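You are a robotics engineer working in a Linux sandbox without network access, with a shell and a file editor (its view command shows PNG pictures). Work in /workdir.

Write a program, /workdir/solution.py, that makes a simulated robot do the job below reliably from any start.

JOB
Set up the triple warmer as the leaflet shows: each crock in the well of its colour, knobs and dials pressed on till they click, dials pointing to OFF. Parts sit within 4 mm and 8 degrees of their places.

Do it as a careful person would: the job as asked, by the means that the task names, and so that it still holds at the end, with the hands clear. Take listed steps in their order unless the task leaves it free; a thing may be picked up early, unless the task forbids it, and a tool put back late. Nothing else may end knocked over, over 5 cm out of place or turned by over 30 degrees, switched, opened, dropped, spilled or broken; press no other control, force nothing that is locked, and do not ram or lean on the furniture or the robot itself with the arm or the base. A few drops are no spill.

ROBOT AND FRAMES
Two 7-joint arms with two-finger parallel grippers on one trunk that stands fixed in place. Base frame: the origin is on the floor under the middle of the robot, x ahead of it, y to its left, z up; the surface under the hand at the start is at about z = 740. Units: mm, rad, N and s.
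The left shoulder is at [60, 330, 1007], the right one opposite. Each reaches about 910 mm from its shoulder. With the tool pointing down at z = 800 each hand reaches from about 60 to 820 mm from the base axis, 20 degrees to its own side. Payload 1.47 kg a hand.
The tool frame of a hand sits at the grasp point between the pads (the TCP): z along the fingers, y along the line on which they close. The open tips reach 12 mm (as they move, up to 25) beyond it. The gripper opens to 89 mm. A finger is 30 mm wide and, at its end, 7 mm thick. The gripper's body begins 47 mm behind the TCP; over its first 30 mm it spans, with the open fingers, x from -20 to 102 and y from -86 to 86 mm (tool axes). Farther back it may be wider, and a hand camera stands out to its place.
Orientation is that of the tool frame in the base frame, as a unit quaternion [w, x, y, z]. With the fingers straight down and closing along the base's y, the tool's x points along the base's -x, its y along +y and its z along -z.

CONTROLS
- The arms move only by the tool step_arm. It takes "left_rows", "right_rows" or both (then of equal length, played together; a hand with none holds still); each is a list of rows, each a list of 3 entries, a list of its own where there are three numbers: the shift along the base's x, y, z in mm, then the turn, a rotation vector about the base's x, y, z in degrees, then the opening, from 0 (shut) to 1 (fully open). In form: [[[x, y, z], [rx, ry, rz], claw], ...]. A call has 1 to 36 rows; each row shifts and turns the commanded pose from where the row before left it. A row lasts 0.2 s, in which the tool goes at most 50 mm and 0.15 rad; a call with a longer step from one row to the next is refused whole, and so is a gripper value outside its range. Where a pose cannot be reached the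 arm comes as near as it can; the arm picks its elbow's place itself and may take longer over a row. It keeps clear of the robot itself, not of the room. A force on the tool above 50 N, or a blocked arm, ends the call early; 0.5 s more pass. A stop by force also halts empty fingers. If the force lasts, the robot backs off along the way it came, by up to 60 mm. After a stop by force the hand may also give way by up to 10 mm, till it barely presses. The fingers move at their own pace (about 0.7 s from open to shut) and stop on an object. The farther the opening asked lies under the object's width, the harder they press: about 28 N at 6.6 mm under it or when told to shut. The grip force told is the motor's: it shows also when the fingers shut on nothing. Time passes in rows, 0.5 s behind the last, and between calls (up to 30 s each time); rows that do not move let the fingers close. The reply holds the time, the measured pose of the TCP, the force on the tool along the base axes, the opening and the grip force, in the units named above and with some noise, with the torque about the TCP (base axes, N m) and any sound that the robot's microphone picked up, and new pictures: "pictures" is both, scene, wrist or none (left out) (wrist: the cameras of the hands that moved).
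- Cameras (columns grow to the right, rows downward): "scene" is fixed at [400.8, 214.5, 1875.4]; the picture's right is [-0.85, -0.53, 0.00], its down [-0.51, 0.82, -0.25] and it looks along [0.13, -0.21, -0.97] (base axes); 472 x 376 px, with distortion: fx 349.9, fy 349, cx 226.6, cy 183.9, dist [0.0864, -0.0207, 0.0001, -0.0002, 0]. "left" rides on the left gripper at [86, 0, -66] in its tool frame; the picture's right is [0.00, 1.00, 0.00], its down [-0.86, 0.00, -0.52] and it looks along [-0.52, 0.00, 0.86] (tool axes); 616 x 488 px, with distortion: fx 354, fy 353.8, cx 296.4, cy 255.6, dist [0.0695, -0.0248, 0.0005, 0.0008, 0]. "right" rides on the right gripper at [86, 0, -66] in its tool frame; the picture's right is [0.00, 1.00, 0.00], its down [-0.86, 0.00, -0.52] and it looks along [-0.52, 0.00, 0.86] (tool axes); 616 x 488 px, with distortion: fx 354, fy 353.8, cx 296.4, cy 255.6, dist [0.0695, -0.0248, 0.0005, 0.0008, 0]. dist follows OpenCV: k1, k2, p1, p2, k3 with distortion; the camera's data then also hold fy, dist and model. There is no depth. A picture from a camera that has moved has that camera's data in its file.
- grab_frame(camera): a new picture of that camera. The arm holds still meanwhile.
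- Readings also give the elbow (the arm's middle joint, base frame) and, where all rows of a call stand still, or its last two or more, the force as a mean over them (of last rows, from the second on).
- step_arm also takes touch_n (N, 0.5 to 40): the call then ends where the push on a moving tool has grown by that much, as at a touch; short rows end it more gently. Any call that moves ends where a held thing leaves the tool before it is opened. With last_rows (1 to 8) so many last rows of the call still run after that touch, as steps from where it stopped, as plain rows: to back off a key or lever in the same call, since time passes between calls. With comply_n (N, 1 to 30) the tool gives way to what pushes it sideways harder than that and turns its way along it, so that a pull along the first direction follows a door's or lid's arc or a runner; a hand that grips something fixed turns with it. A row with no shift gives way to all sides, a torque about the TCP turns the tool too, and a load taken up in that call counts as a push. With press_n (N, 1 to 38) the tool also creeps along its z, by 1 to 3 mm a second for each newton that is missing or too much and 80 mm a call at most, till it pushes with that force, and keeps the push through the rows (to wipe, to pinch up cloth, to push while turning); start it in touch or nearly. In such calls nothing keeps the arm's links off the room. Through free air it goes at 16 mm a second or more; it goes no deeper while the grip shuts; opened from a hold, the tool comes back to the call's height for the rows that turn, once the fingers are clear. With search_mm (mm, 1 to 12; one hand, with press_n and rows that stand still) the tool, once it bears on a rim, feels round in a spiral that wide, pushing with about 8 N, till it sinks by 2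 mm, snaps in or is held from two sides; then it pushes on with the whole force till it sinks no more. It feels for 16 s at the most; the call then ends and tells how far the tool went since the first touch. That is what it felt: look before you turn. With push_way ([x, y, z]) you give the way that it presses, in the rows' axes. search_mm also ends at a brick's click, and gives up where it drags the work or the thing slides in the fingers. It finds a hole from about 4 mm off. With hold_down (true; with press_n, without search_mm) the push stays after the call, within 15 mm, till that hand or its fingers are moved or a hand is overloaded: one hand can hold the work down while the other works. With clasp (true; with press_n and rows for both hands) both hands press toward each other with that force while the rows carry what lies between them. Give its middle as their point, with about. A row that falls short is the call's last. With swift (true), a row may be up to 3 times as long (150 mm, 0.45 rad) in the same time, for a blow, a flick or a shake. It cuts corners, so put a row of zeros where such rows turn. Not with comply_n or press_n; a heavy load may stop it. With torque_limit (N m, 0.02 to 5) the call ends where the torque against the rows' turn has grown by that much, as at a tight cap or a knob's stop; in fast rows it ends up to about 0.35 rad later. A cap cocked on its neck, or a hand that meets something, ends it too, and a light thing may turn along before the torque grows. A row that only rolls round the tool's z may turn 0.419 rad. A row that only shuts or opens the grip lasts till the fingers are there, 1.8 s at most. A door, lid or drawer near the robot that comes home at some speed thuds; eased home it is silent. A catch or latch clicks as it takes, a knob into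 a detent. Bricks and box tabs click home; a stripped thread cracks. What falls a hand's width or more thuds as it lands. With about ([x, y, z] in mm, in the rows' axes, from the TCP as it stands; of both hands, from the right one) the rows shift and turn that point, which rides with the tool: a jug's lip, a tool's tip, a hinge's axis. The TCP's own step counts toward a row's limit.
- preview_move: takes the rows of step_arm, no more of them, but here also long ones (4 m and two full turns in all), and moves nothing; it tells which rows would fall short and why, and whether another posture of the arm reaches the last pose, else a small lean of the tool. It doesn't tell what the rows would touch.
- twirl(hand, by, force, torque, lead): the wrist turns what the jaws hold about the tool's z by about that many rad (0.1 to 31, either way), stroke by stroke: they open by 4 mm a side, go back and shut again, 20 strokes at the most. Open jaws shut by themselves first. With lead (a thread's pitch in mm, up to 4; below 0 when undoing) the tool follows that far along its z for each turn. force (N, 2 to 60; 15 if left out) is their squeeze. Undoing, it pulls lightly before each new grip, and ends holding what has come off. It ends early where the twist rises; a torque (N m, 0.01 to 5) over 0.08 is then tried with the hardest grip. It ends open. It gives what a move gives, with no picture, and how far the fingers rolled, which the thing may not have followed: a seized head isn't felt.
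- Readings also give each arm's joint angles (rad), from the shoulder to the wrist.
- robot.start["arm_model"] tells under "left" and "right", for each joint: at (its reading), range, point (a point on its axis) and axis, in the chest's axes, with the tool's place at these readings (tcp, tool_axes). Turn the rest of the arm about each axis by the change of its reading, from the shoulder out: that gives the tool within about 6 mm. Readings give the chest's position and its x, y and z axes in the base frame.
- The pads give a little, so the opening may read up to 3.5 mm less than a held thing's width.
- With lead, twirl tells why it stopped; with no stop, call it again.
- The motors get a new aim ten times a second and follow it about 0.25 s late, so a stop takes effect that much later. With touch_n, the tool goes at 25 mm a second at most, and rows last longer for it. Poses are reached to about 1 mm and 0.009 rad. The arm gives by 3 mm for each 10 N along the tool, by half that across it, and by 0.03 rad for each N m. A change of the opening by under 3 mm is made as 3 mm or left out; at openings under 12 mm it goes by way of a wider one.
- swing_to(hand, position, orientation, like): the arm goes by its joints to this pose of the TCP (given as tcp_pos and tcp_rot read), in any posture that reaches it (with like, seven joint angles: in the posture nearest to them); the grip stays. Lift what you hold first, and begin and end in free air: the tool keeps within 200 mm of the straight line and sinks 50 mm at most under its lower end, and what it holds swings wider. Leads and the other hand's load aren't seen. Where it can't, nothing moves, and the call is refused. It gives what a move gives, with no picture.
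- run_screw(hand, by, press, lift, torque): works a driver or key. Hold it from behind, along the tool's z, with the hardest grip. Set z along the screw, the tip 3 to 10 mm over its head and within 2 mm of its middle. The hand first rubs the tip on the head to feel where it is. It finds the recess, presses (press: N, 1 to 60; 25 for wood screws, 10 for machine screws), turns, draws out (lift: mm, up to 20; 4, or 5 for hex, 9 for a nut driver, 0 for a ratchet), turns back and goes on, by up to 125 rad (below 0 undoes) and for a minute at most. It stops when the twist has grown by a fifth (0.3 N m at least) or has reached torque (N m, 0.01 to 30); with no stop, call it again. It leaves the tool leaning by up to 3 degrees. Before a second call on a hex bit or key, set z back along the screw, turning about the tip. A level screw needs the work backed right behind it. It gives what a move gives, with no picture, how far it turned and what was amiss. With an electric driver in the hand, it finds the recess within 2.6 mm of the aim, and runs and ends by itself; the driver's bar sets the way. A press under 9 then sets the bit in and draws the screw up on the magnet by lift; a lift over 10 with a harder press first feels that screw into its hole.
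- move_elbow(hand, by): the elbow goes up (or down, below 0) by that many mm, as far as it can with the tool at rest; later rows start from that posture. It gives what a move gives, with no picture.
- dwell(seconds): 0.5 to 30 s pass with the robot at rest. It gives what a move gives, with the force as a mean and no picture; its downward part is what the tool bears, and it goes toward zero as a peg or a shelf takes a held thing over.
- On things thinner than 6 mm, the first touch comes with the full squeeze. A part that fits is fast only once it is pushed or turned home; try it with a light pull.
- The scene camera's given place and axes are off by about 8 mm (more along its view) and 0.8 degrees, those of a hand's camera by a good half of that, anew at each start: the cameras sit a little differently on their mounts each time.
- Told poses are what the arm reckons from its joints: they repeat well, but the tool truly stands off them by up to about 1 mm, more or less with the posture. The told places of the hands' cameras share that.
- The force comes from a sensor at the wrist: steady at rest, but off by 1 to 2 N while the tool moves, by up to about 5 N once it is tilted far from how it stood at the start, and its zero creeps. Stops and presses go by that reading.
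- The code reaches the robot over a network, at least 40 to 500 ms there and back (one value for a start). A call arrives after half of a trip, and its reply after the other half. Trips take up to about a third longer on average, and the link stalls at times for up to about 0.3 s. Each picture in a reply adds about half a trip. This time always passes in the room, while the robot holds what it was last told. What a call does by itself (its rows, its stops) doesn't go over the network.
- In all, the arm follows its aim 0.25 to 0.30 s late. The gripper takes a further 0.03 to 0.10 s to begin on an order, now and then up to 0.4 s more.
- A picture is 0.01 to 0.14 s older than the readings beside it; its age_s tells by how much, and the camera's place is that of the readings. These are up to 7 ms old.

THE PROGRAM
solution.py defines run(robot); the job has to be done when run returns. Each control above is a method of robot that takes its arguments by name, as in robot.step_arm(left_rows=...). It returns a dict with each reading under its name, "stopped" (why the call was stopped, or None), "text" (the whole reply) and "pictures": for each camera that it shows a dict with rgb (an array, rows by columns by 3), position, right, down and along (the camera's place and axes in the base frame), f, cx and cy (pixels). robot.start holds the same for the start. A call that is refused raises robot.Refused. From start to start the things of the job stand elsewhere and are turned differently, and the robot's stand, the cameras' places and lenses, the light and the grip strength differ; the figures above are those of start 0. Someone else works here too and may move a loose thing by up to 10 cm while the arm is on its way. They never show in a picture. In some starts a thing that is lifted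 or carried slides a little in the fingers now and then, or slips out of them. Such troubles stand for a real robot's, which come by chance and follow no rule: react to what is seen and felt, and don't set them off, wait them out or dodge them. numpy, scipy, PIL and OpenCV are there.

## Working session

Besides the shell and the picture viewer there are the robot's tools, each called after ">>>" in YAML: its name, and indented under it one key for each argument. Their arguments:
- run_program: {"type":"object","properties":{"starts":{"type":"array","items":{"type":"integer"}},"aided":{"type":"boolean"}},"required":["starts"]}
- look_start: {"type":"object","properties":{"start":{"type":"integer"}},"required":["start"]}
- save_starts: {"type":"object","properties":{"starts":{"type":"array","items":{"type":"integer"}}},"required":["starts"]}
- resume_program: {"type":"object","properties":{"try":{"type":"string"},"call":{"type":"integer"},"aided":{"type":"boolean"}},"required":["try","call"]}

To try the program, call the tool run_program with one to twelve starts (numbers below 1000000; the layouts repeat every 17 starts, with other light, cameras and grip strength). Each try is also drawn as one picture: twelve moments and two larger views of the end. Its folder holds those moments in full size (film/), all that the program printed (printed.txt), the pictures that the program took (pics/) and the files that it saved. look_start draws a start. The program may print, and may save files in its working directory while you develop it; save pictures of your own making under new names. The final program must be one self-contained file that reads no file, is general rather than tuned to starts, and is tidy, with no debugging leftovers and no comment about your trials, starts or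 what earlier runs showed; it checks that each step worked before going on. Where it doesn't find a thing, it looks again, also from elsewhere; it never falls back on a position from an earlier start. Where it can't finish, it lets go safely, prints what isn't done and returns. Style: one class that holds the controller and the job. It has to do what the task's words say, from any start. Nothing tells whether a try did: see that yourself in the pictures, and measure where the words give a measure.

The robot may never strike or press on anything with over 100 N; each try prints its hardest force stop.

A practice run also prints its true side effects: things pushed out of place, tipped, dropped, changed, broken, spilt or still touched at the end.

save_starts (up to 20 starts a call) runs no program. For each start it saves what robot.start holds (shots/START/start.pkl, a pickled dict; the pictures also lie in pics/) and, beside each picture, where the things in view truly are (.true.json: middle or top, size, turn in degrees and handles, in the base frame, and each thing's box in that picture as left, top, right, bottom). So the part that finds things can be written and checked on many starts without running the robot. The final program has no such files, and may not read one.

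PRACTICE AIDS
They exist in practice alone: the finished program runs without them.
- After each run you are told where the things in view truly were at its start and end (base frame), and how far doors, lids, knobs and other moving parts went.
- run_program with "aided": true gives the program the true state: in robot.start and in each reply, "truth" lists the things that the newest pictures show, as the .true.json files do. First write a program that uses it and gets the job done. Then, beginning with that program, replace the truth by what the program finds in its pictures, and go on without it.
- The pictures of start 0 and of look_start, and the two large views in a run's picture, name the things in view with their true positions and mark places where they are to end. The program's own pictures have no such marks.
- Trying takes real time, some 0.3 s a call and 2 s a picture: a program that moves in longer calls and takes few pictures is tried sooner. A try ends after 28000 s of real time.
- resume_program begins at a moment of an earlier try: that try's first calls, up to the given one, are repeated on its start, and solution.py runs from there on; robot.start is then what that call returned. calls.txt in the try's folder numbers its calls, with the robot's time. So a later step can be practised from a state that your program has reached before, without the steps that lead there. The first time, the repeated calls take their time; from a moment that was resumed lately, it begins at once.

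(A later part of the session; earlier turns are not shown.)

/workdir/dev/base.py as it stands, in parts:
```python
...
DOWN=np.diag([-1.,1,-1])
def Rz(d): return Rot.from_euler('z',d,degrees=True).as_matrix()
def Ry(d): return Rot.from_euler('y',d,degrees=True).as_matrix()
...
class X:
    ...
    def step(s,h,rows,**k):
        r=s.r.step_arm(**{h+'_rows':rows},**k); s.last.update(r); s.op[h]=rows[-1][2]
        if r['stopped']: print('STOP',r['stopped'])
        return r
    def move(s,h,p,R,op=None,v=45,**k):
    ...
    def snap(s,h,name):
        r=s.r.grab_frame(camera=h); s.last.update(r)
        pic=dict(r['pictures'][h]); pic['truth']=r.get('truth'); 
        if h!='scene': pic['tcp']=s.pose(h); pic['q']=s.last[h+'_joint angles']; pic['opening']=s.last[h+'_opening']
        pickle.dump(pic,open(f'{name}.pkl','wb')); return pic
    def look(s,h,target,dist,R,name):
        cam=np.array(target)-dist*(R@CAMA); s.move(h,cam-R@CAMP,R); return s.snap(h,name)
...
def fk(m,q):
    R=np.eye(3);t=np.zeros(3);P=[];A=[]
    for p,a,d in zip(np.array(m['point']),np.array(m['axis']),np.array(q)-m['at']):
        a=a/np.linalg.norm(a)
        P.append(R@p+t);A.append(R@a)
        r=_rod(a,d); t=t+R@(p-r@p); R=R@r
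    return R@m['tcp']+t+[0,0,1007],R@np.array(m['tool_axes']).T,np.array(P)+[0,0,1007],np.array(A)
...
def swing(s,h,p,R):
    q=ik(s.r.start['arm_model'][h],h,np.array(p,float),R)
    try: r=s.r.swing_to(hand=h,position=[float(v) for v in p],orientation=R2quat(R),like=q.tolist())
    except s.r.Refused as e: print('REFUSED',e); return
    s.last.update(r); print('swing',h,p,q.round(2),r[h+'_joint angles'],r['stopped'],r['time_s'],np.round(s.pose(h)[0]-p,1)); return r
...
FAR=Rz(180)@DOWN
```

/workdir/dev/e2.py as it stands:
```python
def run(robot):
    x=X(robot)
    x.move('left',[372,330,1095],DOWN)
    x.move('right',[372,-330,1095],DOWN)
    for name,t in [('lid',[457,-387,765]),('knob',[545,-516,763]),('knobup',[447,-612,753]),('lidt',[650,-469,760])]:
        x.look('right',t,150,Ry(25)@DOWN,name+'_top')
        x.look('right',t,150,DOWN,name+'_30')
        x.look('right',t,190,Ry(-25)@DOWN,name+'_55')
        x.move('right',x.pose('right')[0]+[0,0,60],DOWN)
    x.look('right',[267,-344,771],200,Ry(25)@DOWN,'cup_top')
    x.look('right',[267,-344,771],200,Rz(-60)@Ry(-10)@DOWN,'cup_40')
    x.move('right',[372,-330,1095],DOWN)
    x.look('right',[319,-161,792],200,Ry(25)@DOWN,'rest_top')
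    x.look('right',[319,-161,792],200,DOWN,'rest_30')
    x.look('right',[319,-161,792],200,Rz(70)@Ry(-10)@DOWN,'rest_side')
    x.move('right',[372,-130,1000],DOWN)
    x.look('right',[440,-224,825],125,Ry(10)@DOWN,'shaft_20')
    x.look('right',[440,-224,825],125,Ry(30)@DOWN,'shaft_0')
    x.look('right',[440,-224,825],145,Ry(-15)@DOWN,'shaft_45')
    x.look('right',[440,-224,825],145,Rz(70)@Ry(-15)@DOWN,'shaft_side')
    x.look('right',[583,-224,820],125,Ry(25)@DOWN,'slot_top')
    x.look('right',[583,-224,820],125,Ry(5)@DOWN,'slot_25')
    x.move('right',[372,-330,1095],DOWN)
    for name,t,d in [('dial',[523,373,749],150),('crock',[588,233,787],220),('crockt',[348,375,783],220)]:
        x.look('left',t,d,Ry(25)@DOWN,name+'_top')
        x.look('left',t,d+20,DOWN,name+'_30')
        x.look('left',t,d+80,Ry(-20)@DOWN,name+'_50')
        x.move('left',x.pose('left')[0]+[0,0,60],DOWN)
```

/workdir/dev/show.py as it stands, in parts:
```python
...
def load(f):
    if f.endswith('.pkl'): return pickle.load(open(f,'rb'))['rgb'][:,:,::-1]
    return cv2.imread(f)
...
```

View /workdir/dev/a.jpg

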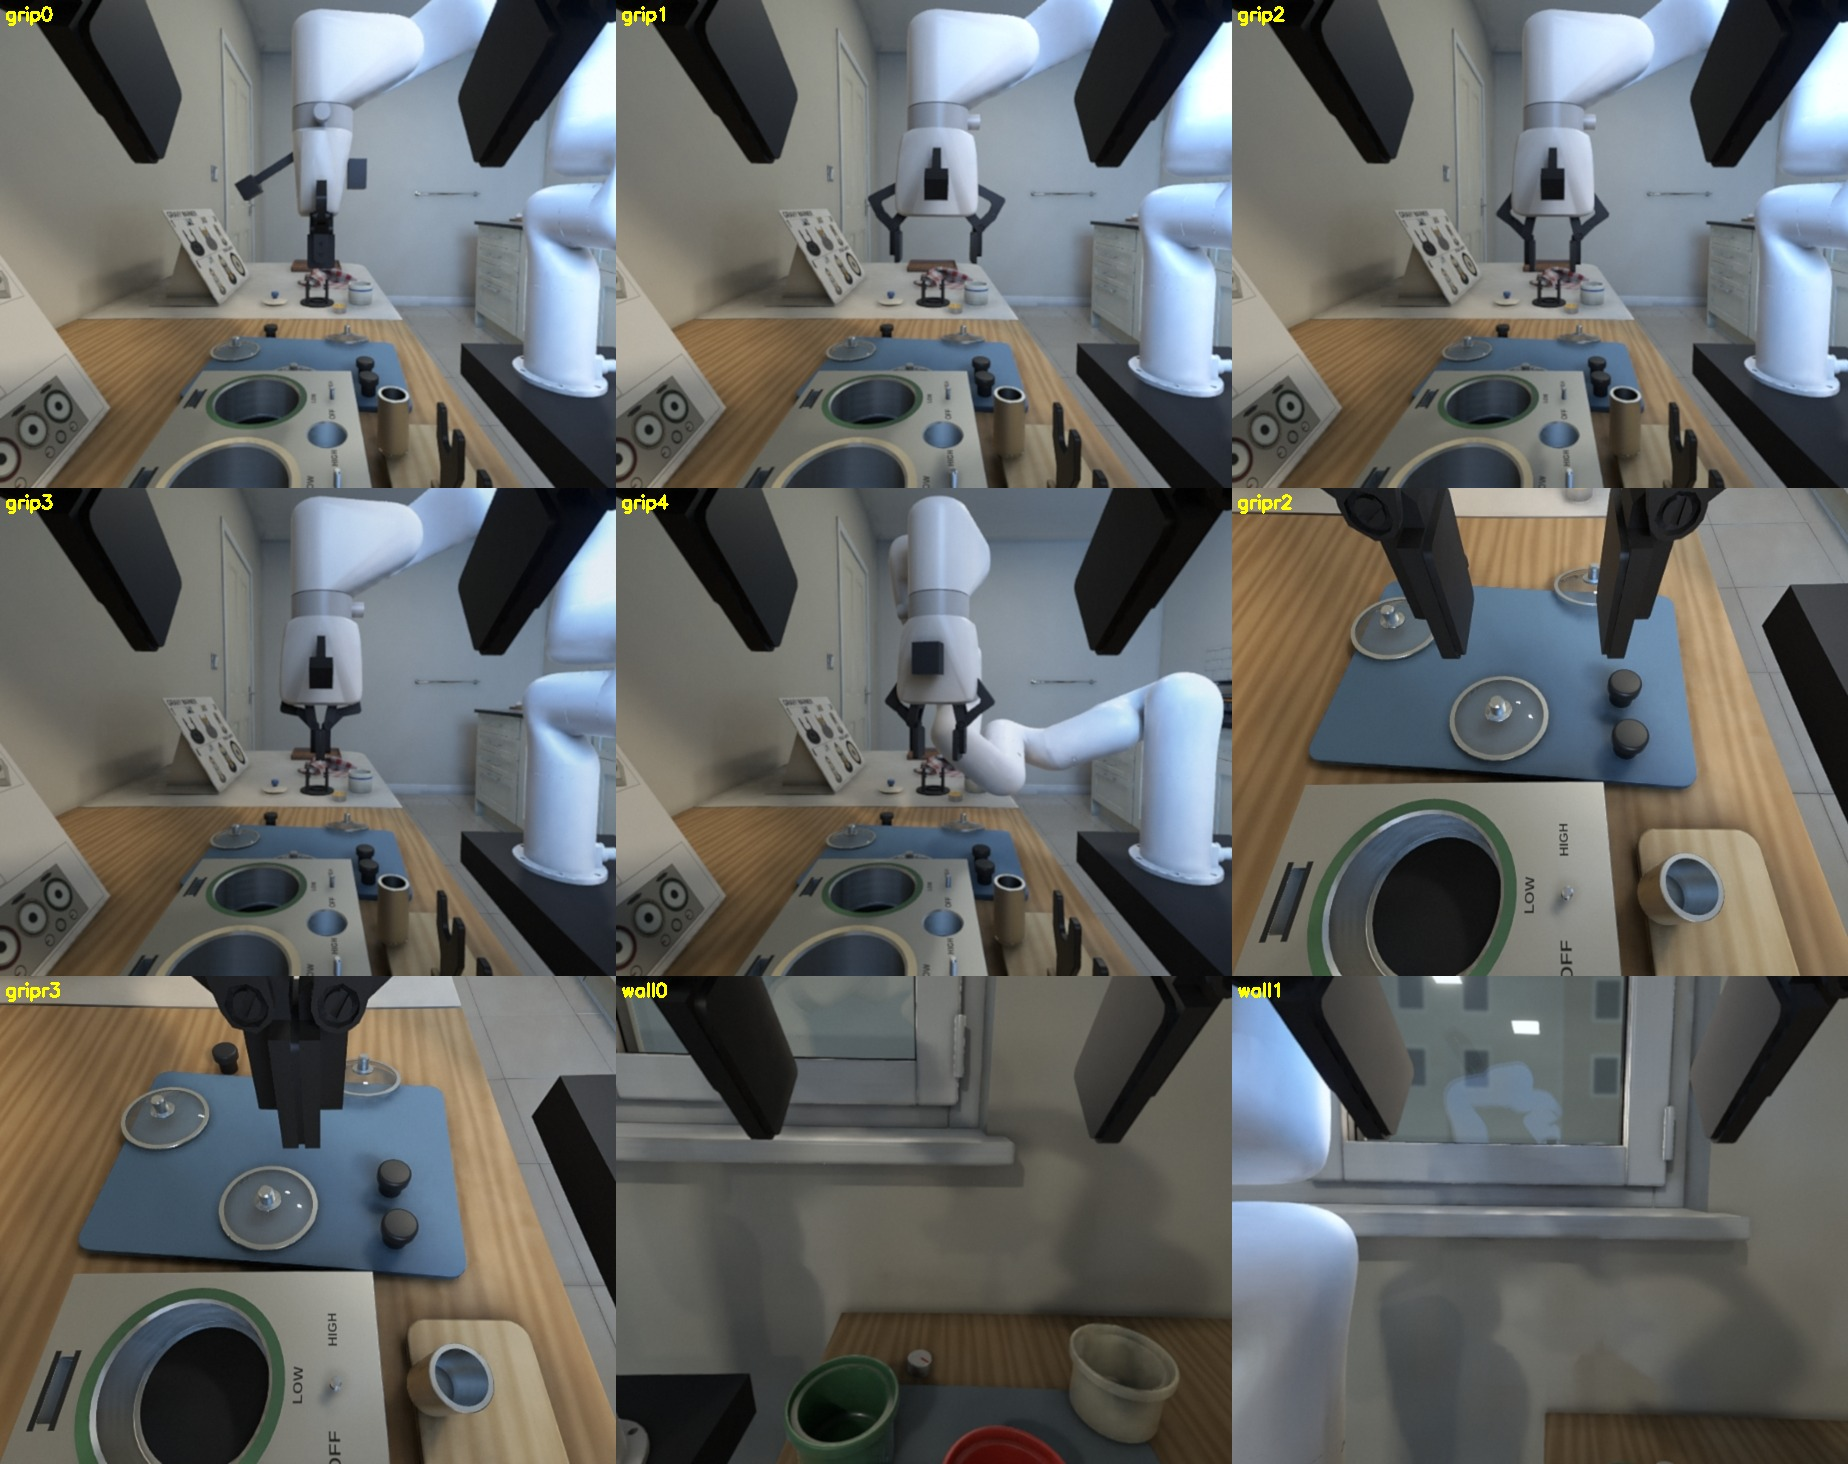

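```bash
cd /workdir; cat > dev/ns.py <<'E'
import sys; sys.path.insert(0,'dev')
from base import *
np.set_printoptions(precision=3,suppress=True,linewidth=160)
m=pickle.load(open('shots/1/start.pkl','rb'))['arm_model']['left']
log=pickle.load(open('runs/005_start1/log.pkl','rb'))
def sim(q,b,W=np.ones(7),k=0,qn=None):
    q=np.array(q,float); p0,R0,_,_=fk(m,q); w=Rot.from_matrix(b[1]@R0.T).as_rotvec()
    for t in np.linspace(0,1,80):
        p=p0+(b[0]-p0)*t; R=Rot.from_rotvec(w*t).as_matrix()@R0
        for i in range(2):
            tt,Q,P,A=fk(m,q); e=np.r_[(p-tt)/1000,Rot.from_matrix(R@Q.T).as_rotvec()]
            J=np.r_[np.cross(A,tt-P).T/1000,A.T]*W
            q=q+W*np.linalg.pinv(J)@e if 0 else q+W*(np.linalg.pinv(J)@e)
    return q
for a,q0,b,q1 in log:
    print(np.array(q0),np.array(q1),sim(q0,b)-q1)
E
python3 dev/ns.py
```

```text
[ 0.087 -0.281 -0.007  2.234 -0.003  1.19   0.082] [ 0.066  0.459 -0.017  1.616  0.005  1.065  0.045] [ 0.002  0.001 -0.003  0.001  0.     0.     0.001]
[ 0.066  0.459 -0.017  1.616  0.005  1.065  0.045] [ 0.492  0.333  0.166  1.82  -0.063  0.991  0.682] [ 0.002  0.    -0.002 -0.001  0.001  0.002 -0.001]
[ 0.492  0.333  0.166  1.82  -0.063  0.991  0.682] [ 0.508 -0.251  0.162  2.506  0.054  0.883  1.677] [ 0.005 -0.    -0.003 -0.    -0.002 -0.     0.004]
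[ 0.508 -0.251  0.162  2.506  0.054  0.883  1.677] [ 0.154  0.283 -0.321  1.749  0.101  1.131 -1.246] [ 0.019  0.002 -0.022 -0.002  0.007  0.001 -0.005]
[ 0.154  0.283 -0.321  1.749  0.101  1.131 -1.246] [ 0.702  0.628 -0.445  1.473  0.105  0.599  0.323] [-0.006 -0.001  0.007  0.001 -0.006 -0.002  0.003]
[ 0.702  0.628 -0.445  1.473  0.105  0.599  0.323] [ 1.045 -0.222 -0.634  2.164 -0.607  1.433  0.614] [-0.044  0.007  0.039  0.001  0.008 -0.007 -0.006]
[ 1.045 -0.222 -0.634  2.164 -0.607  1.433  0.614] [ 0.71  -0.342 -0.567  2.234 -0.183  1.206  2.852] [ 0.027 -0.009 -0.021  0.002 -0.012  0.     0.011]
[ 0.71  -0.342 -0.567  2.234 -0.183  1.206  2.852] [ 1.237 -0.562 -0.967  2.213 -0.464  1.3    0.478] [-0.024  0.021  0.015  0.     0.019 -0.008 -0.015]
```

```bash
cd /workdir; cat > dev/geo.py <<'E'
import pickle,numpy as np,cv2
from scipy.spatial.transform import Rotation as Rot
from scipy.optimize import least_squares
np.set_printoptions(precision=2,suppress=True,linewidth=160)
class V:
    def __init__(s,pic,cal=np.zeros(6)):
        if isinstance(pic,str): pic=pickle.load(open(pic,'rb'))
        s.pic=pic; s.rgb=pic['rgb']; s.R0=Rot.from_matrix(np.array([pic['right'],pic['down'],pic['along']]).T).as_matrix(); s.p0=np.array(pic['position']); s.set(cal)
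        s.im=cv2.GaussianBlur(s.rgb.astype(np.float32),(0,0),.7)
    def set(s,c):
        s.R=s.R0@Rot.from_rotvec(np.radians(c[3:6])).as_matrix(); s.p=s.p0+s.R0@c[:3]; s.c=np.r_[c,np.zeros(10)]
    def proj(s,P):
        c=(P-s.p)@s.R; x=c[...,0]/c[...,2]; y=c[...,1]/c[...,2]; k1,k2,p1,p2,_=s.pic['dist']; r=x*x+y*y; g=1+(k1+s.c[9])*r+k2*r*r
        f=1+s.c[6]/100
        return np.stack([(x*g+2*p1*x*y+p2*(r+2*x*x))*s.pic['f']*f+s.pic['cx']+s.c[7],(y*g+p1*(r+2*y*y)+2*p2*x*y)*s.pic['fy']*f+s.pic['cy']+s.c[8]],-1)
    def plane(s,o,u,v,ur,vr,sc,grid=10):
        a,b=np.meshgrid(np.arange(ur[0],ur[1],1/sc),np.arange(vr[1],vr[0],-1/sc))
        uv=s.proj(np.array(o)+a[...,None]*np.array(u)+b[...,None]*np.array(v)).astype(np.float32)
        im=cv2.remap(s.rgb[:,:,::-1].copy(),uv[...,0],uv[...,1],cv2.INTER_CUBIC)
        if grid:
            ov=im.copy()
            for t in range(-500,500,grid):
                cv2.line(ov,(int((t-ur[0])*sc),0),(int((t-ur[0])*sc),9999),(0,255,255),1); cv2.line(ov,(0,int((vr[1]-t)*sc)),(9999,int((vr[1]-t)*sc)),(0,255,255),1)
            im=cv2.addWeighted(im,.75,ov,.25,0)
            for t in range(-500,500,grid):
                cv2.putText(im,str(t),(int((t-ur[0])*sc)+2,12),0,.4,(0,255,0),1); cv2.putText(im,str(t),(0,int((vr[1]-t)*sc)-2),0,.4,(0,255,0),1)
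        return im
    def edges(s,P,T,L):
        uv=s.proj(P); t=s.proj(P+T*.1)-uv; n=np.c_[t[:,1],-t[:,0]]/np.linalg.norm(t,axis=1)[:,None]
        o=np.arange(-L-.5,L+.6,.25); m=(uv[:,None]+o[None,:,None]*n[:,None]).astype(np.float32)
        pr=cv2.remap(s.im,m[...,0],m[...,1],cv2.INTER_CUBIC); g=np.linalg.norm(pr[:,4:]-pr[:,:-4],axis=2); o=o[2:-2]
        k=g.argmax(1); h,w=s.rgb.shape[:2]
        ok=(g.max(1)>5)&(k>0)&(k<len(o)-1)&(uv[:,0]>5)&(uv[:,0]<w-5)&(uv[:,1]>5)&(uv[:,1]<h-5)&(((P-s.p)@s.R)[:,2]>30)
        ok&=~((uv[:,1]>310)&(abs(uv[:,0]-300)>120))
        return uv+o[k][:,None]*n,n,ok
def circ(c,r,n=90):
    a=np.linspace(0,2*np.pi,n,endpoint=False); return np.array(c)+r*np.c_[np.cos(a),np.sin(a),0*a],np.c_[-np.sin(a),np.cos(a),0*a]
E
cat > dev/g1.py <<'E'
from geo import *
R='runs/003_start1/'
a=V(R+'wv1.pkl').plane([505,-8,820],[0,-1,0],[1,0,0],(-190,190),(-100,100),4.5)
R='runs/004_start3/'
b=np.hstack([V(R+'slot_top.pkl').plane([503,-109,820],[0,-1,0],[1,0,0],(0,190),(0,100),4.5),V(R+'shaft_0.pkl').plane([503,-109,820],[0,-1,0],[1,0,0],(0,190),(-100,0),4.5)])
cv2.imwrite('dev/a.jpg',np.vstack([a,b]))
E
PYTHONPATH=dev python3 dev/g1.py
```

```text
Traceback (most recent call last):
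  File "/workdir/dev/g1.py", line 1, in <module>
    from geo import *
  File "/workdir/dev/geo.py", line 1, in <module>
    import pickle,numpy as np,cv2
ModuleNotFoundError: No module named 'cv2'
```

View /workdir/dev/a.jpg

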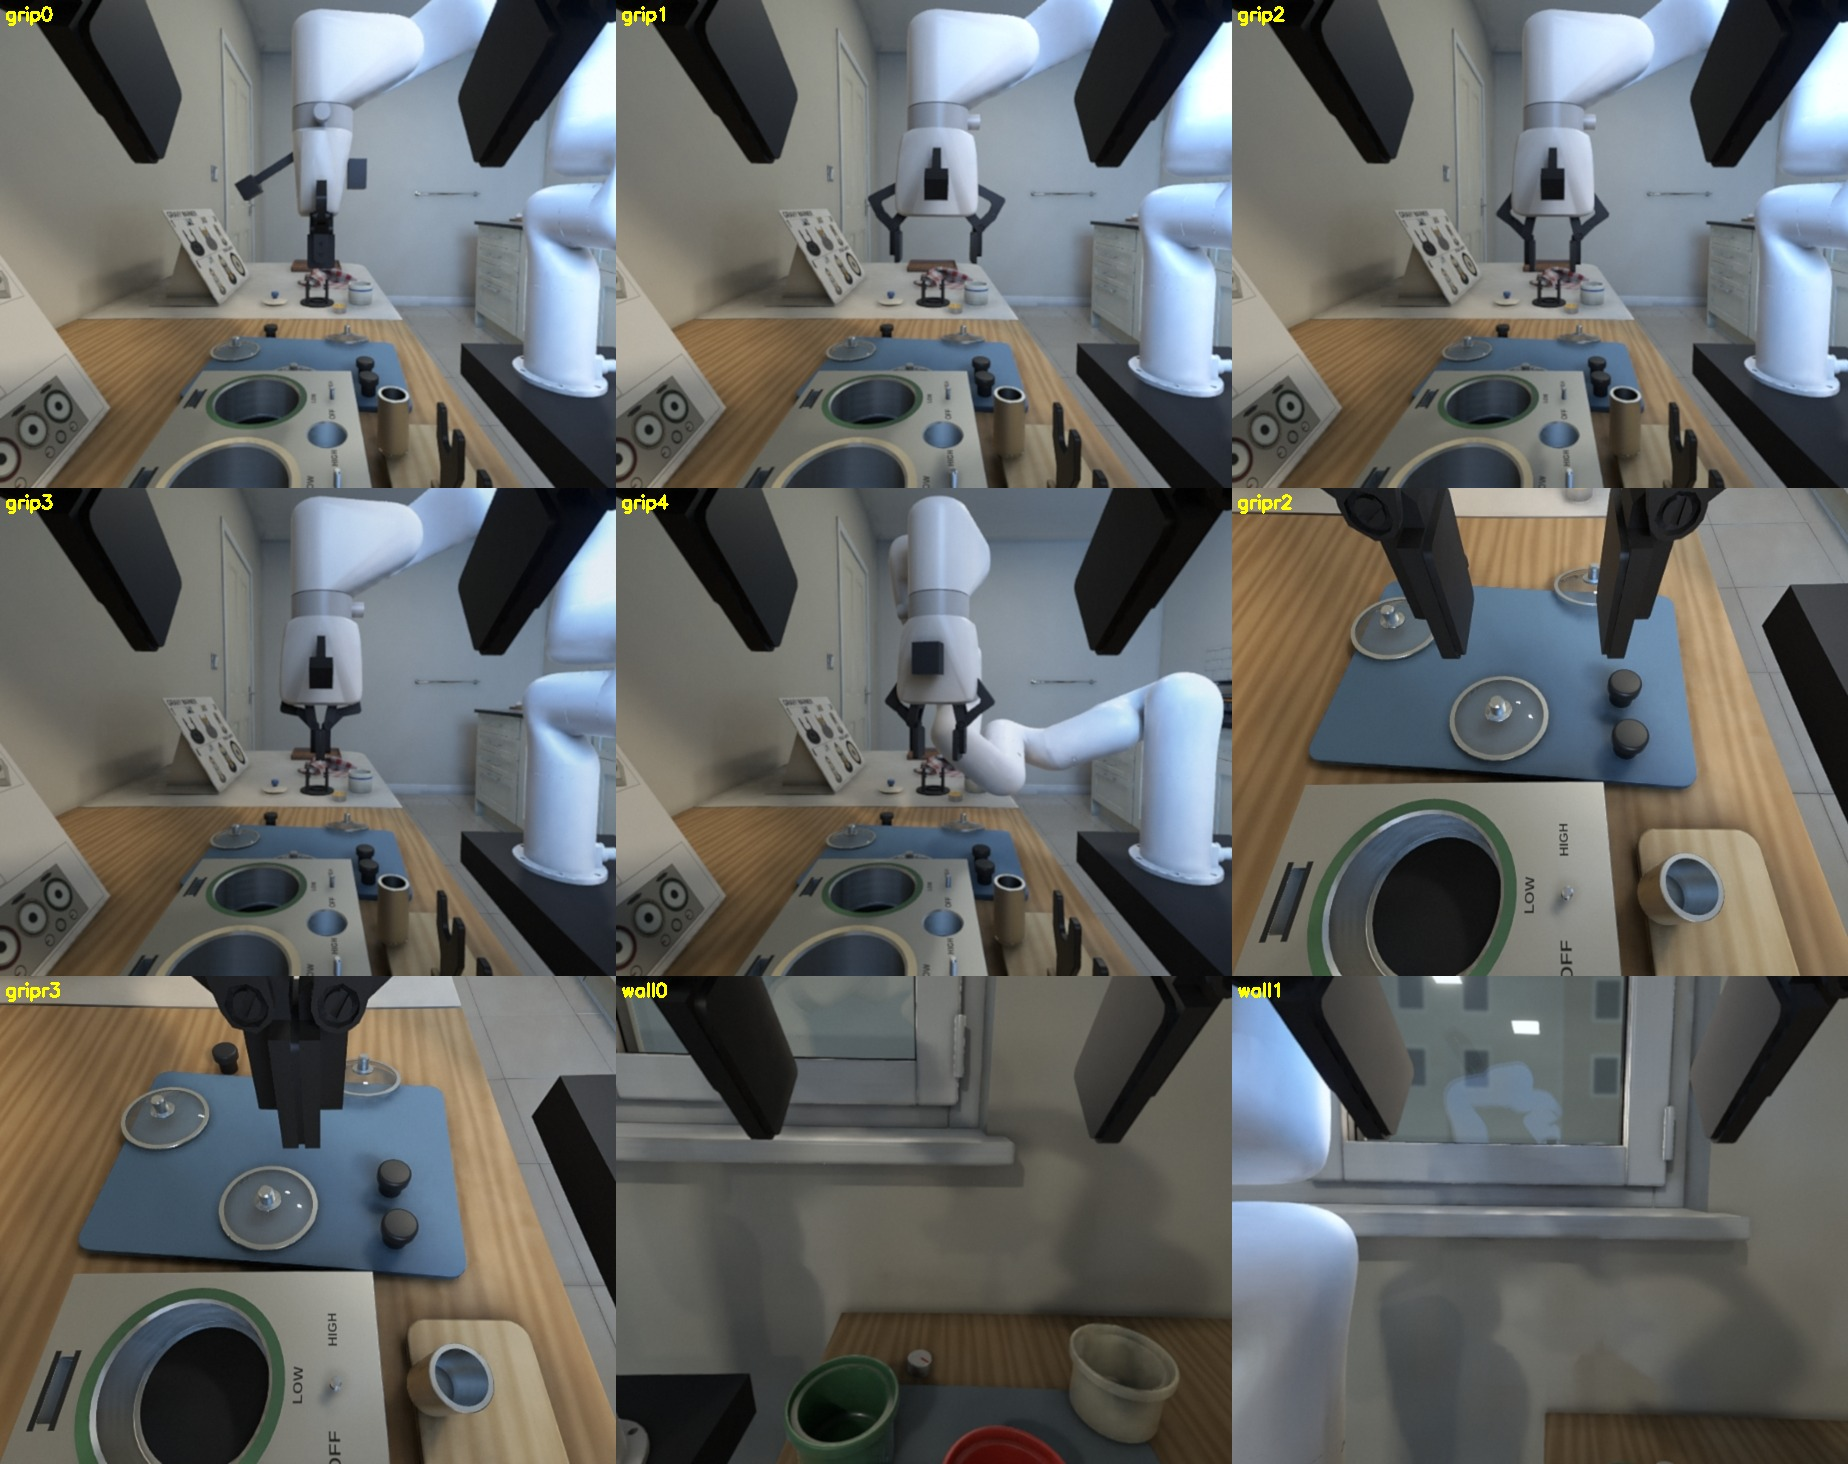

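```bash
cd /workdir; python3 dev/g1.py
```

```text
(no output)
```

View /workdir/dev/a.jpg

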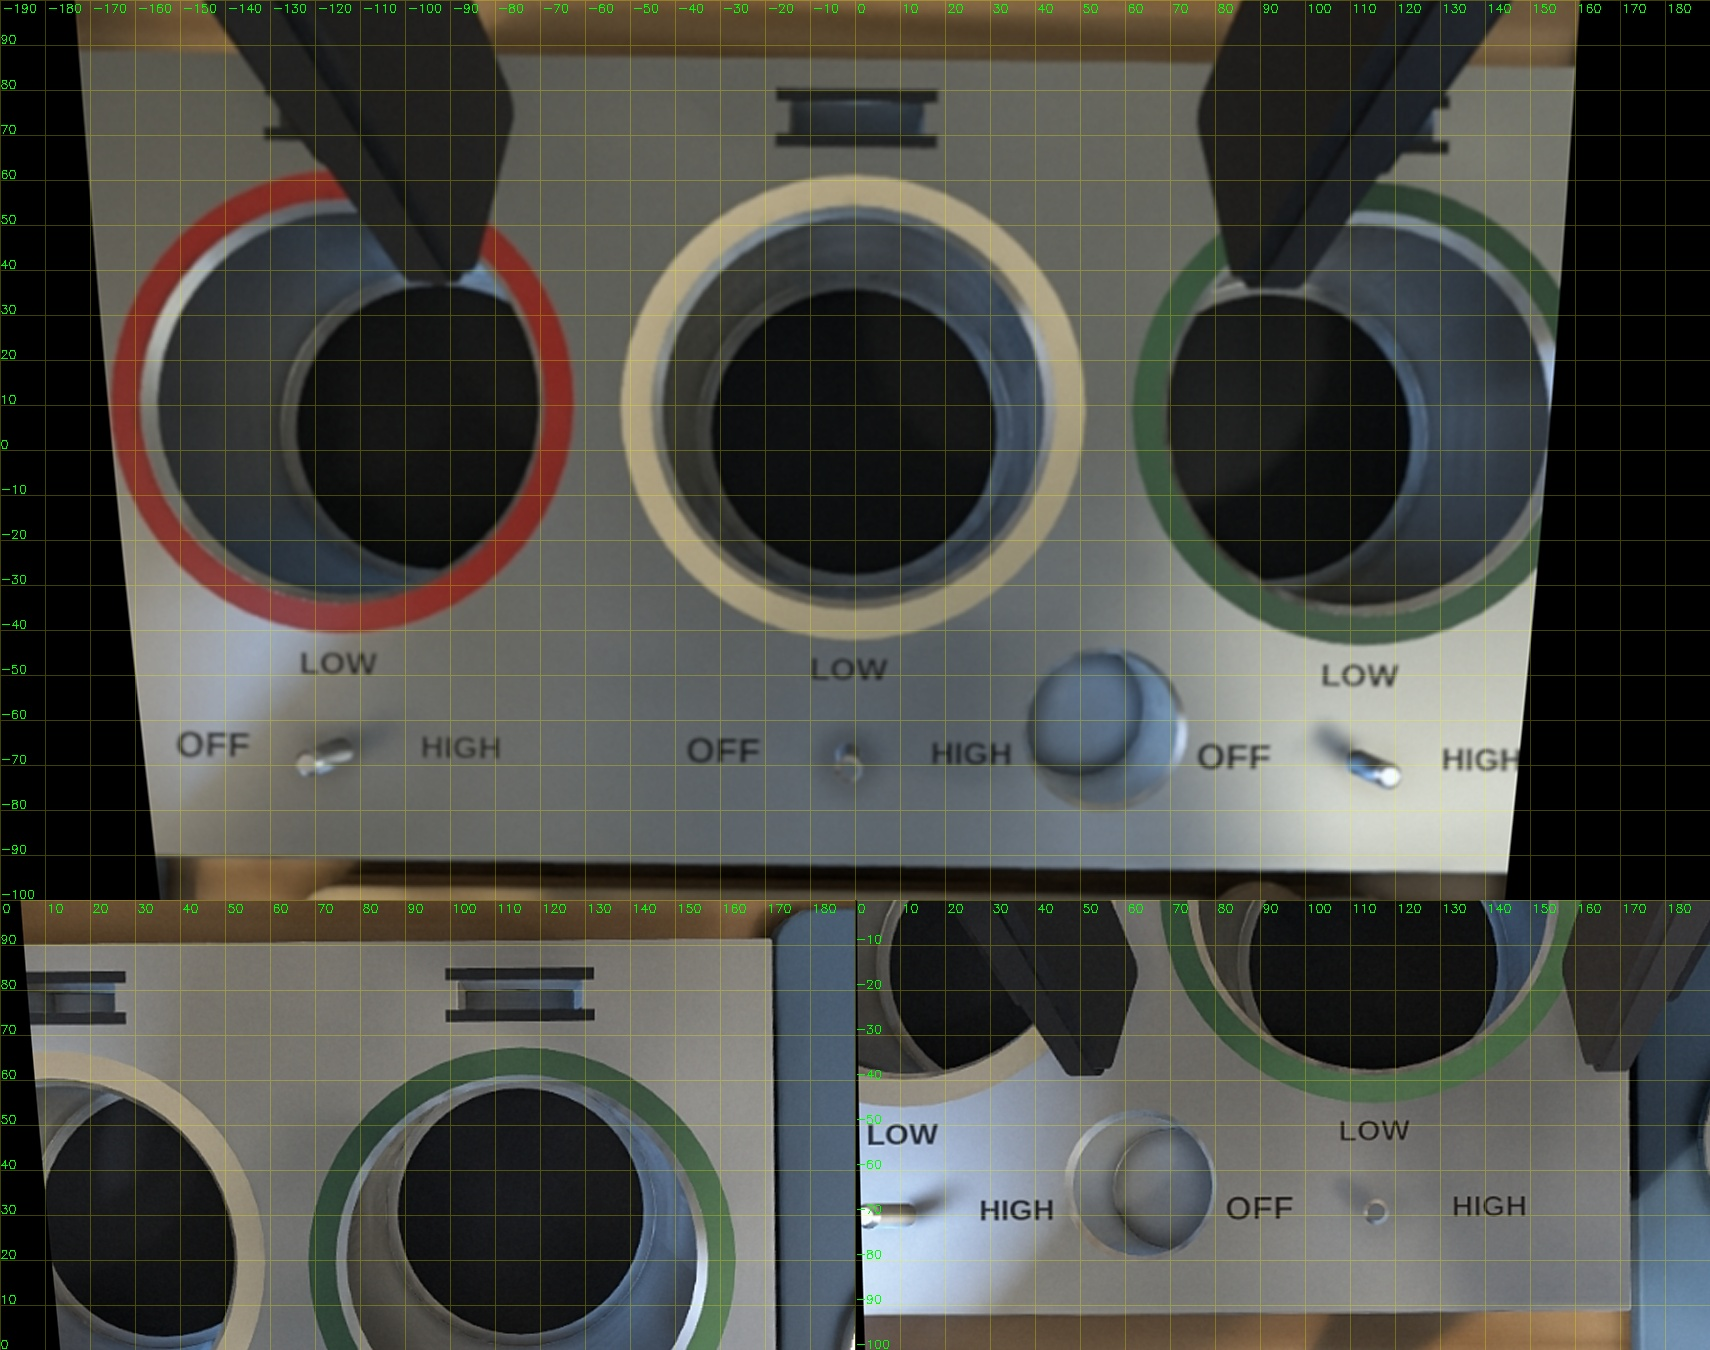

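```bash
cd /workdir; cat > dev/g2.py <<'E'
from geo import *
def line(a,b,n): 
    t=np.linspace(.05,.95,n)[:,None]; a=np.array(a,float);b=np.array(b,float); return a+t*(b-a),np.tile((b-a)/np.linalg.norm(b-a),(n,1))
def model(g):
    # g: x,y,z,yaw, ro, ri, pitch, wx, pocket x,y,r , slot x, slot outer
    L=[]
    for k in(-1,0,1):
        L+= [circ([g[7],k*g[6],0],g[4]),circ([g[7],k*g[6],0],g[5])]
        L+=[line([g[11]+s*g[12],k*g[6]-16,0],[g[11]+s*g[12],k*g[6]+16,0],10) for s in(-1,1)]
    L+=[circ([g[8],g[9],0],g[10],30),line([95,-185,0],[95,185,0],60),line([-95,-185,0],[-95,185,0],60),line([-95,-185,0],[95,-185,0],30),line([-95,185,0],[95,185,0],30)]
    R=Rot.from_euler('z',g[3],degrees=True).as_matrix()
    return np.vstack([l[0] for l in L])@R.T+g[:3],np.vstack([l[1] for l in L])@R.T
for run,names,c in [('003_start1',['w0','w1','w2','wv0','wv1','wv2','rest','leaf0'],[505,-8]),('004_start3',['shaft_20','shaft_0','shaft_45','shaft_side','slot_top','slot_25','rest_30','rest_side'],[503,-109])]:
  vs=[V(f'runs/{run}/{n}.pkl') for n in names]
  x=np.r_[c,806,0,55,48,120,12,-64,-60,18.5,80,7,np.zeros(10)]
  for free in (19,23):
    for it,L in enumerate([14,10,8,6,4,3,2,2,2,2] if free==19 else [2,2,2]):
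        P,T=model(x); 
        for v in vs: v.set(x[13:])
        ob=[v.edges(P,T,L) for v in vs]
        def res(y):
            z=x.copy(); z[:free]=y; P,_=model(z); out=[]
            for v,(uv,n,ok) in zip(vs,ob):
                v.set(z[13:]); out.append(((v.proj(P[ok])-uv[ok])*n[ok]).sum(1))
            return np.r_[np.concatenate(out),z[13:16]/4,z[16:19]/.4]
        r=least_squares(res,x[:free],loss='cauchy',f_scale=max(.4,L/5)); x[:free]=r.x
    print(run,x[:13],x[13:],np.median(abs(r.fun)))
    if free==19: np.save(f'dev/cal_{run}.npy',x[13:19]); np.save(f'dev/w_{run}.npy',x[:4])
E
python3 dev/g2.py
```

```text
003_start1 [505.68 -31.07 807.75   0.07  54.44  44.94 119.96  12.92 -62.04 -59.51  17.8   81.17   6.76] [-23.57   2.21   1.33   0.05  -0.02  -0.79   0.     0.     0.     0.  ] 0.29079421838388386
003_start1 [504.97 -27.16 807.7    0.06  54.39  44.87 119.95  13.11 -61.8  -59.71  17.86  81.24   6.75] [-19.64   1.57   0.76   0.37   0.04  -0.76   0.38   0.47  -2.4   -0.  ] 0.2633431218199547
004_start3 [ 502.51 -108.1   807.82    0.27   54.45   44.9   120.19   13.16  -63.37  -61.16   17.8    81.13    6.88] [-3.86 -0.11 -6.97 -0.34  0.18  0.21  0.    0.    0.    0.  ] 0.3666863206784001
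004_start3 [ 502.52 -108.16  807.76    0.27   54.47   44.91  120.19   13.14  -63.33  -61.11   17.83   81.12    6.9 ] [-4.02  0.   -6.01 -0.11  0.16  0.23 -0.69 -0.43 -1.11  0.  ] 0.292316093567139
```

```bash
cd /workdir; cat >> dev/base.py <<'E'
def brief(r,h):
    extra=[l for l in r['text'].split('\n') if not l.startswith(('left_','right_','chest','time_s'))]
    return f"  [{r['time_s']}] p={r[h+'_tcp_pos']} F={r[h+'_contact_force']} T={r[h+'_torque']} op={r[h+'_opening']} g={r[h+'_grip_force']} {extra}"
def grip(s,h,w,n=2):
    r=s.step(h,[[[0,0,0],[0,0,0],w/89]]*n); print('grip',w,brief(r,h)); return r
def rel(s,h,d,n=None,**k):
    n=n or int(np.ceil(np.linalg.norm(d)/25)) or 1
    r=s.step(h,[[(np.array(d)/n).tolist(),[0,0,0],s.op[h]]]*n,**k); print('rel',d,k,brief(r,h)); return r
X.grip=grip; X.rel=rel
E
cat > dev/e4.py <<'E'
def run(robot):
    x=X(robot); L,R='left','right'
    def show(h,name,z=1000,flip=False):
        o=R if h==L else L; sg=1 if h==L else -1
        x.swing(h,[450,sg*20,z],FAR); x.swing(o,[450,-sg*110,990],Rz(sg*90)@Ry(-59)@DOWN); x.snap(o,name+'_side'); x.snap(h,name+'_own')
        x.swing(h,[450,sg*20,z],Rz(-sg*90)@FAR);  x.snap(o,name+'_side2')
        if flip: x.swing(h,[450,sg*60,z-30],Rz(-sg*90)@Ry(-75)@FAR);  x.snap(o,name+'_under')
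        x.swing(o,[420,-sg*330,1000],FAR)
    x.swing(R,[420,-330,1000],FAR)
    # rest
    x.swing(L,[335,117,900],FAR); x.grip(L,70); x.move(L,[335,117,830],FAR); x.grip(L,0); x.rel(L,[0,0,60])
    show(L,'rest',1020)
    x.swing(L,[586,112,910],FAR); x.move(L,[586,112,895],FAR)
    for i in range(8):
        r=x.rel(L,[0,0,-5],touch_n=8)
        if r['stopped']: break
    x.snap(L,'rest_in'); x.grip(L,70); x.rel(L,[0,0,60]); x.snap(L,'rest_done')
    # dial
    Q=Rz(28)@FAR
    x.swing(L,[310,240,880],Q); x.grip(L,45); x.move(L,[310,240,777],Q); x.grip(L,0); x.rel(L,[0,0,120])
    show(L,'dial',flip=True)
    x.swing(L,[437,112,900],FAR); x.move(L,[437,112,851],FAR)
    for i in range(12):
        r=x.rel(L,[0,0,-2])
        if r['stopped'] or r['left_contact_force'][2]>30: break
    x.snap(L,'dial_in'); x.grip(L,45); x.rel(L,[0,0,60]); x.snap(L,'dial_done')
    # crock
    Q=FAR
    x.swing(L,[454,270+44,900],Q); x.grip(L,35); x.move(L,[454,270+44,820],Q); x.grip(L,0); x.rel(L,[0,0,120]); x.rel(L,[0,0,0],n=3)
    show(L,'crock',1030)
    x.swing(L,[518,112+44,950],FAR); x.move(L,[518,112+44,895],FAR)
    for i in range(12):
        r=x.rel(L,[0,0,-8],touch_n=8)
        if r['stopped']: break
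    x.snap(L,'crock_in'); x.grip(L,25); x.rel(L,[0,0,80]); x.snap(L,'crock_done')
    x.swing(L,[420,330,1000],FAR)
    # lid
    x.swing(R,[491,-277,880],FAR); x.grip(R,35); x.move(R,[491,-277,791],FAR); x.grip(R,0); x.rel(R,[0,0,120]); x.rel(R,[0,0,0],n=3)
    show(R,'lid',flip=True)
    x.swing(R,[518,112,950],FAR); x.move(R,[518,112,895],FAR)
    for i in range(12):
        r=x.rel(R,[0,0,-8],touch_n=4)
        if r['stopped']: break
    x.snap(R,'lid_in'); x.grip(R,35); x.rel(R,[0,0,80]); x.snap(R,'lid_done')
    # knob
    x.swing(R,[380,-246,900],Rz(90)@FAR); x.grip(R,45); x.move(R,[380,-246,783],Rz(90)@FAR); x.grip(R,0); x.rel(R,[0,0,120])
    show(R,'knob',flip=True)
    x.swing(R,[518,112,950],FAR); x.move(R,[518,112,900],FAR); x.rel(R,[0,0,-40],touch_n=2)
    for i in range(12):
        r=x.rel(R,[0,0,-2])
        if r['stopped'] or r['right_contact_force'][2]>30: break
    x.snap(R,'knob_in'); x.grip(R,45); x.rel(R,[0,0,80]); x.snap(R,'knob_done')
    # cup
    x.swing(R,[368,-132,900],Rz(90)@FAR); x.grip(R,50); x.move(R,[368,-132,810],Rz(90)@FAR); x.grip(R,0); x.rel(R,[0,0,120])
    show(R,'cup',1020,flip=True)
    x.swing(R,[442,-68,930],FAR); x.move(R,[442,-68,875],FAR); x.rel(R,[0,0,-50],touch_n=6)
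    x.snap(R,'cup_in'); x.grip(R,50); x.rel(R,[0,0,80]); x.snap(R,'cup_done')
    x.look(R,[505,60,820],250,Ry(-10)@FAR,'all')
    print(x.last.get('truth'))
E
cat dev/base.py dev/e4.py > solution.py
```

```text
(no output)
```

>>> run_program:
  starts: [1]
  aided: true

```text
start 1: the program ran to its end; ended at 214 s after 168 calls; force stops 0; side effects: none; picture: runs/006_start1/film.png
truly, at the start (base frame, mm): triple warmer middle [505.0, -8.0, 780.0], turned -90.0 degrees; small red crock middle [454.0, 270.0, 787.0], turned -91.0 degrees; small lid middle [395.0, -455.0, 763.0], turned -44.0 degrees; lid rest middle [335.0, 117.0, 792.0], turned -90.0 degrees; small cream crock middle [601.0, 409.0, 787.0], turned -170.0 degrees; small lid middle [491.0, -277.0, 764.0], turned -85.0 degrees; lid rest middle [335.0, 32.0, 792.0], turned -90.0 degrees; small green crock middle [317.0, 351.0, 787.0], turned 26.0 degrees; small lid middle [606.0, -387.0, 764.0], turned -113.0 degrees; lid rest middle [335.0, -53.0, 792.0], turned -90.0 degrees; spoon cup middle [368.0, -132.0, 781.0], turned 38.0 degrees; lid knob middle [378.0, -298.0, 763.0], turned 71.0 degrees; grey dial middle [310.0, 240.0, 759.0], turned -62.0 degrees; lid knob middle [555.0, -482.0, 753.0], turned 146.0 degrees; grey dial middle [381.0, 472.0, 749.0], turned 144.0 degrees; lid knob middle [380.0, -246.0, 763.0], turned -40.0 degrees
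truly, at the end (base frame, mm): triple warmer middle [505.0, -8.0, 780.0], turned -90.0 degrees; small red crock middle [519.0, 113.0, 799.0], turned -92.0 degrees; small lid middle [395.0, -455.0, 763.0], turned -44.0 degrees; lid rest middle [586.0, 113.0, 830.0], turned -90.0 degrees; small cream crock middle [601.0, 409.0, 787.0], turned -170.0 degrees; small lid middle [519.0, 114.0, 844.0], turned -85.0 degrees; lid rest middle [335.0, 32.0, 792.0], turned -90.0 degrees; small green crock middle [317.0, 351.0, 787.0], turned 26.0 degrees; small lid middle [606.0, -387.0, 764.0], turned -113.0 degrees; lid rest middle [335.0, -53.0, 792.0], turned -90.0 degrees; spoon cup middle [443.0, -67.0, 814.0], turned -51.0 degrees; lid knob middle [378.0, -298.0, 763.0], turned 71.0 degrees; grey dial middle [436.0, 112.0, 818.0], turned -93.0 degrees; lid knob middle [555.0, -482.0, 753.0], turned 146.0 degrees; grey dial middle [381.0, 472.0, 749.0], turned 144.0 degrees; lid knob middle [520.0, 114.0, 859.0], turned -130.0 degrees
442.0, -67.9, 923.6] F=[-0.1, 0.0, 0.1] T=[-0.01, -0.01, 0.01] op=49.6 g=0.1 ["right joints allow a turn about the tool's z of: [2.443, -3.665]"]
move right [521.9  60.  973.3] err [ 0.5 -0.7 -0.3] [-0.13  0.24  0.22] F [-0.2, -0.4, 0.0] t 214.0
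[{'name': 'triple warmer', 'centre': [505.0, -8.0, 780.0], 'size': [370.0, 190.0, 80.0], 'yaw': -90.0, 'tilt': 0, 'foot_top_z': [740.0, 820.0]}, {'name': 'small red crock', 'centre': [519.0, 113.0, 799.0], 'size': [102.0, 102.0, 75.0], 'yaw': -92.0, 'tilt': 0, 'foot_top_z': [762.0, 837.0]}, {'name': 'small lid', 'centre': [395.0, -455.0, 763.0], 'size': [89.0, 89.0, 28.0], 'yaw': -44.0, 'tilt': 12, 'foot_top_z': [736.0, 789.0]}, {'name': 'lid rest', 'centre': [586.0, 113.0, 830.0], 'size': [54.0, 6.0, 85.0], 'yaw': -90.0, 'tilt': 0, 'foot_top_z': [788.0, 873.0]}, {'name': 'small cream crock', 'centre': [601.0, 409.0, 787.0], 'size': [102.0, 102.0, 75.0], 'yaw': -170.0, 'tilt': 0, 'foot_top_z': [750.0, 825.0]}, {'name': 'small lid', 'centre': [519.0, 114.0, 844.0], 'size': [89.0, 89.0, 28.0], 'yaw': -85.0, 'tilt': 0, 'foot_top_z': [830.0, 858.0]}, {'name': 'lid rest', 'centre': [335.0, 32.0, 792.0], 'size': [54.0, 6.0, 85.0], 'yaw': -90.0, 'tilt': 0, 'foot_top_z': [750.0, 835.0]}, {'name': 'small green crock', 'centre': [317.0, 351.0, 787.0], 'size': [102.0, 102.0, 75.0], 'yaw': 26.0, 'tilt': 0, 'foot_top_z': [750.0, 825.0]}, {'name': 'small lid', 'centre': [606.0, -387.0, 764.0], 'size': [89.0, 89.0, 28.0], 'yaw': -113.0, 'tilt': 0, 'foot_top_z': [750.0, 778.0]}, {'name': 'lid rest', 'centre': [335.0, -53.0, 792.0], 'size': [54.0, 6.0, 85.0], 'yaw': -90.0, 'tilt': 0, 'foot_top_z': [750.0, 835.0]}, {'name': 'spoon cup', 'centre': [443.0, -67.0, 814.0], 'size': [34.0, 34.0, 62.0], 'yaw': -51.0, 'tilt': 0, 'foot_top_z': [783.0, 845.0]}, {'name': 'lid knob', 'centre': [378.0, -298.0, 763.0], 'size': [30.0, 30.0, 27.0], 'yaw': 71.0, 'tilt': 0, 'foot_top_z': [750.0, 777.0]}, {'name': 'grey dial', 'centre': [436.0, 112.0, 818.0], 'size': [31.0, 31.0, 18.0], 'yaw': -93.0, 'tilt':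 0, 'foot_top_z': [809.0, 827.0]}, {'name': 'lid knob', 'centre': [555.0, -482.0, 753.0], 'size': [30.0, 30.0, 27.0], 'yaw': 146.0, 'tilt': 0, 'foot_top_z': [740.0, 767.0]}, {'name': 'grey dial', 'centre': [381.0, 472.0, 749.0], 'size': [31.0, 31.0, 18.0], 'yaw': 144.0, 'tilt': 0, 'foot_top_z': [740.0, 758.0]}, {'name': 'lid knob', 'centre': [520.0, 114.0, 859.0], 'size': [30.0, 30.0, 27.0], 'yaw': -130.0, 'tilt': 0, 'foot_top_z': [845.0, 872.0]}]
```

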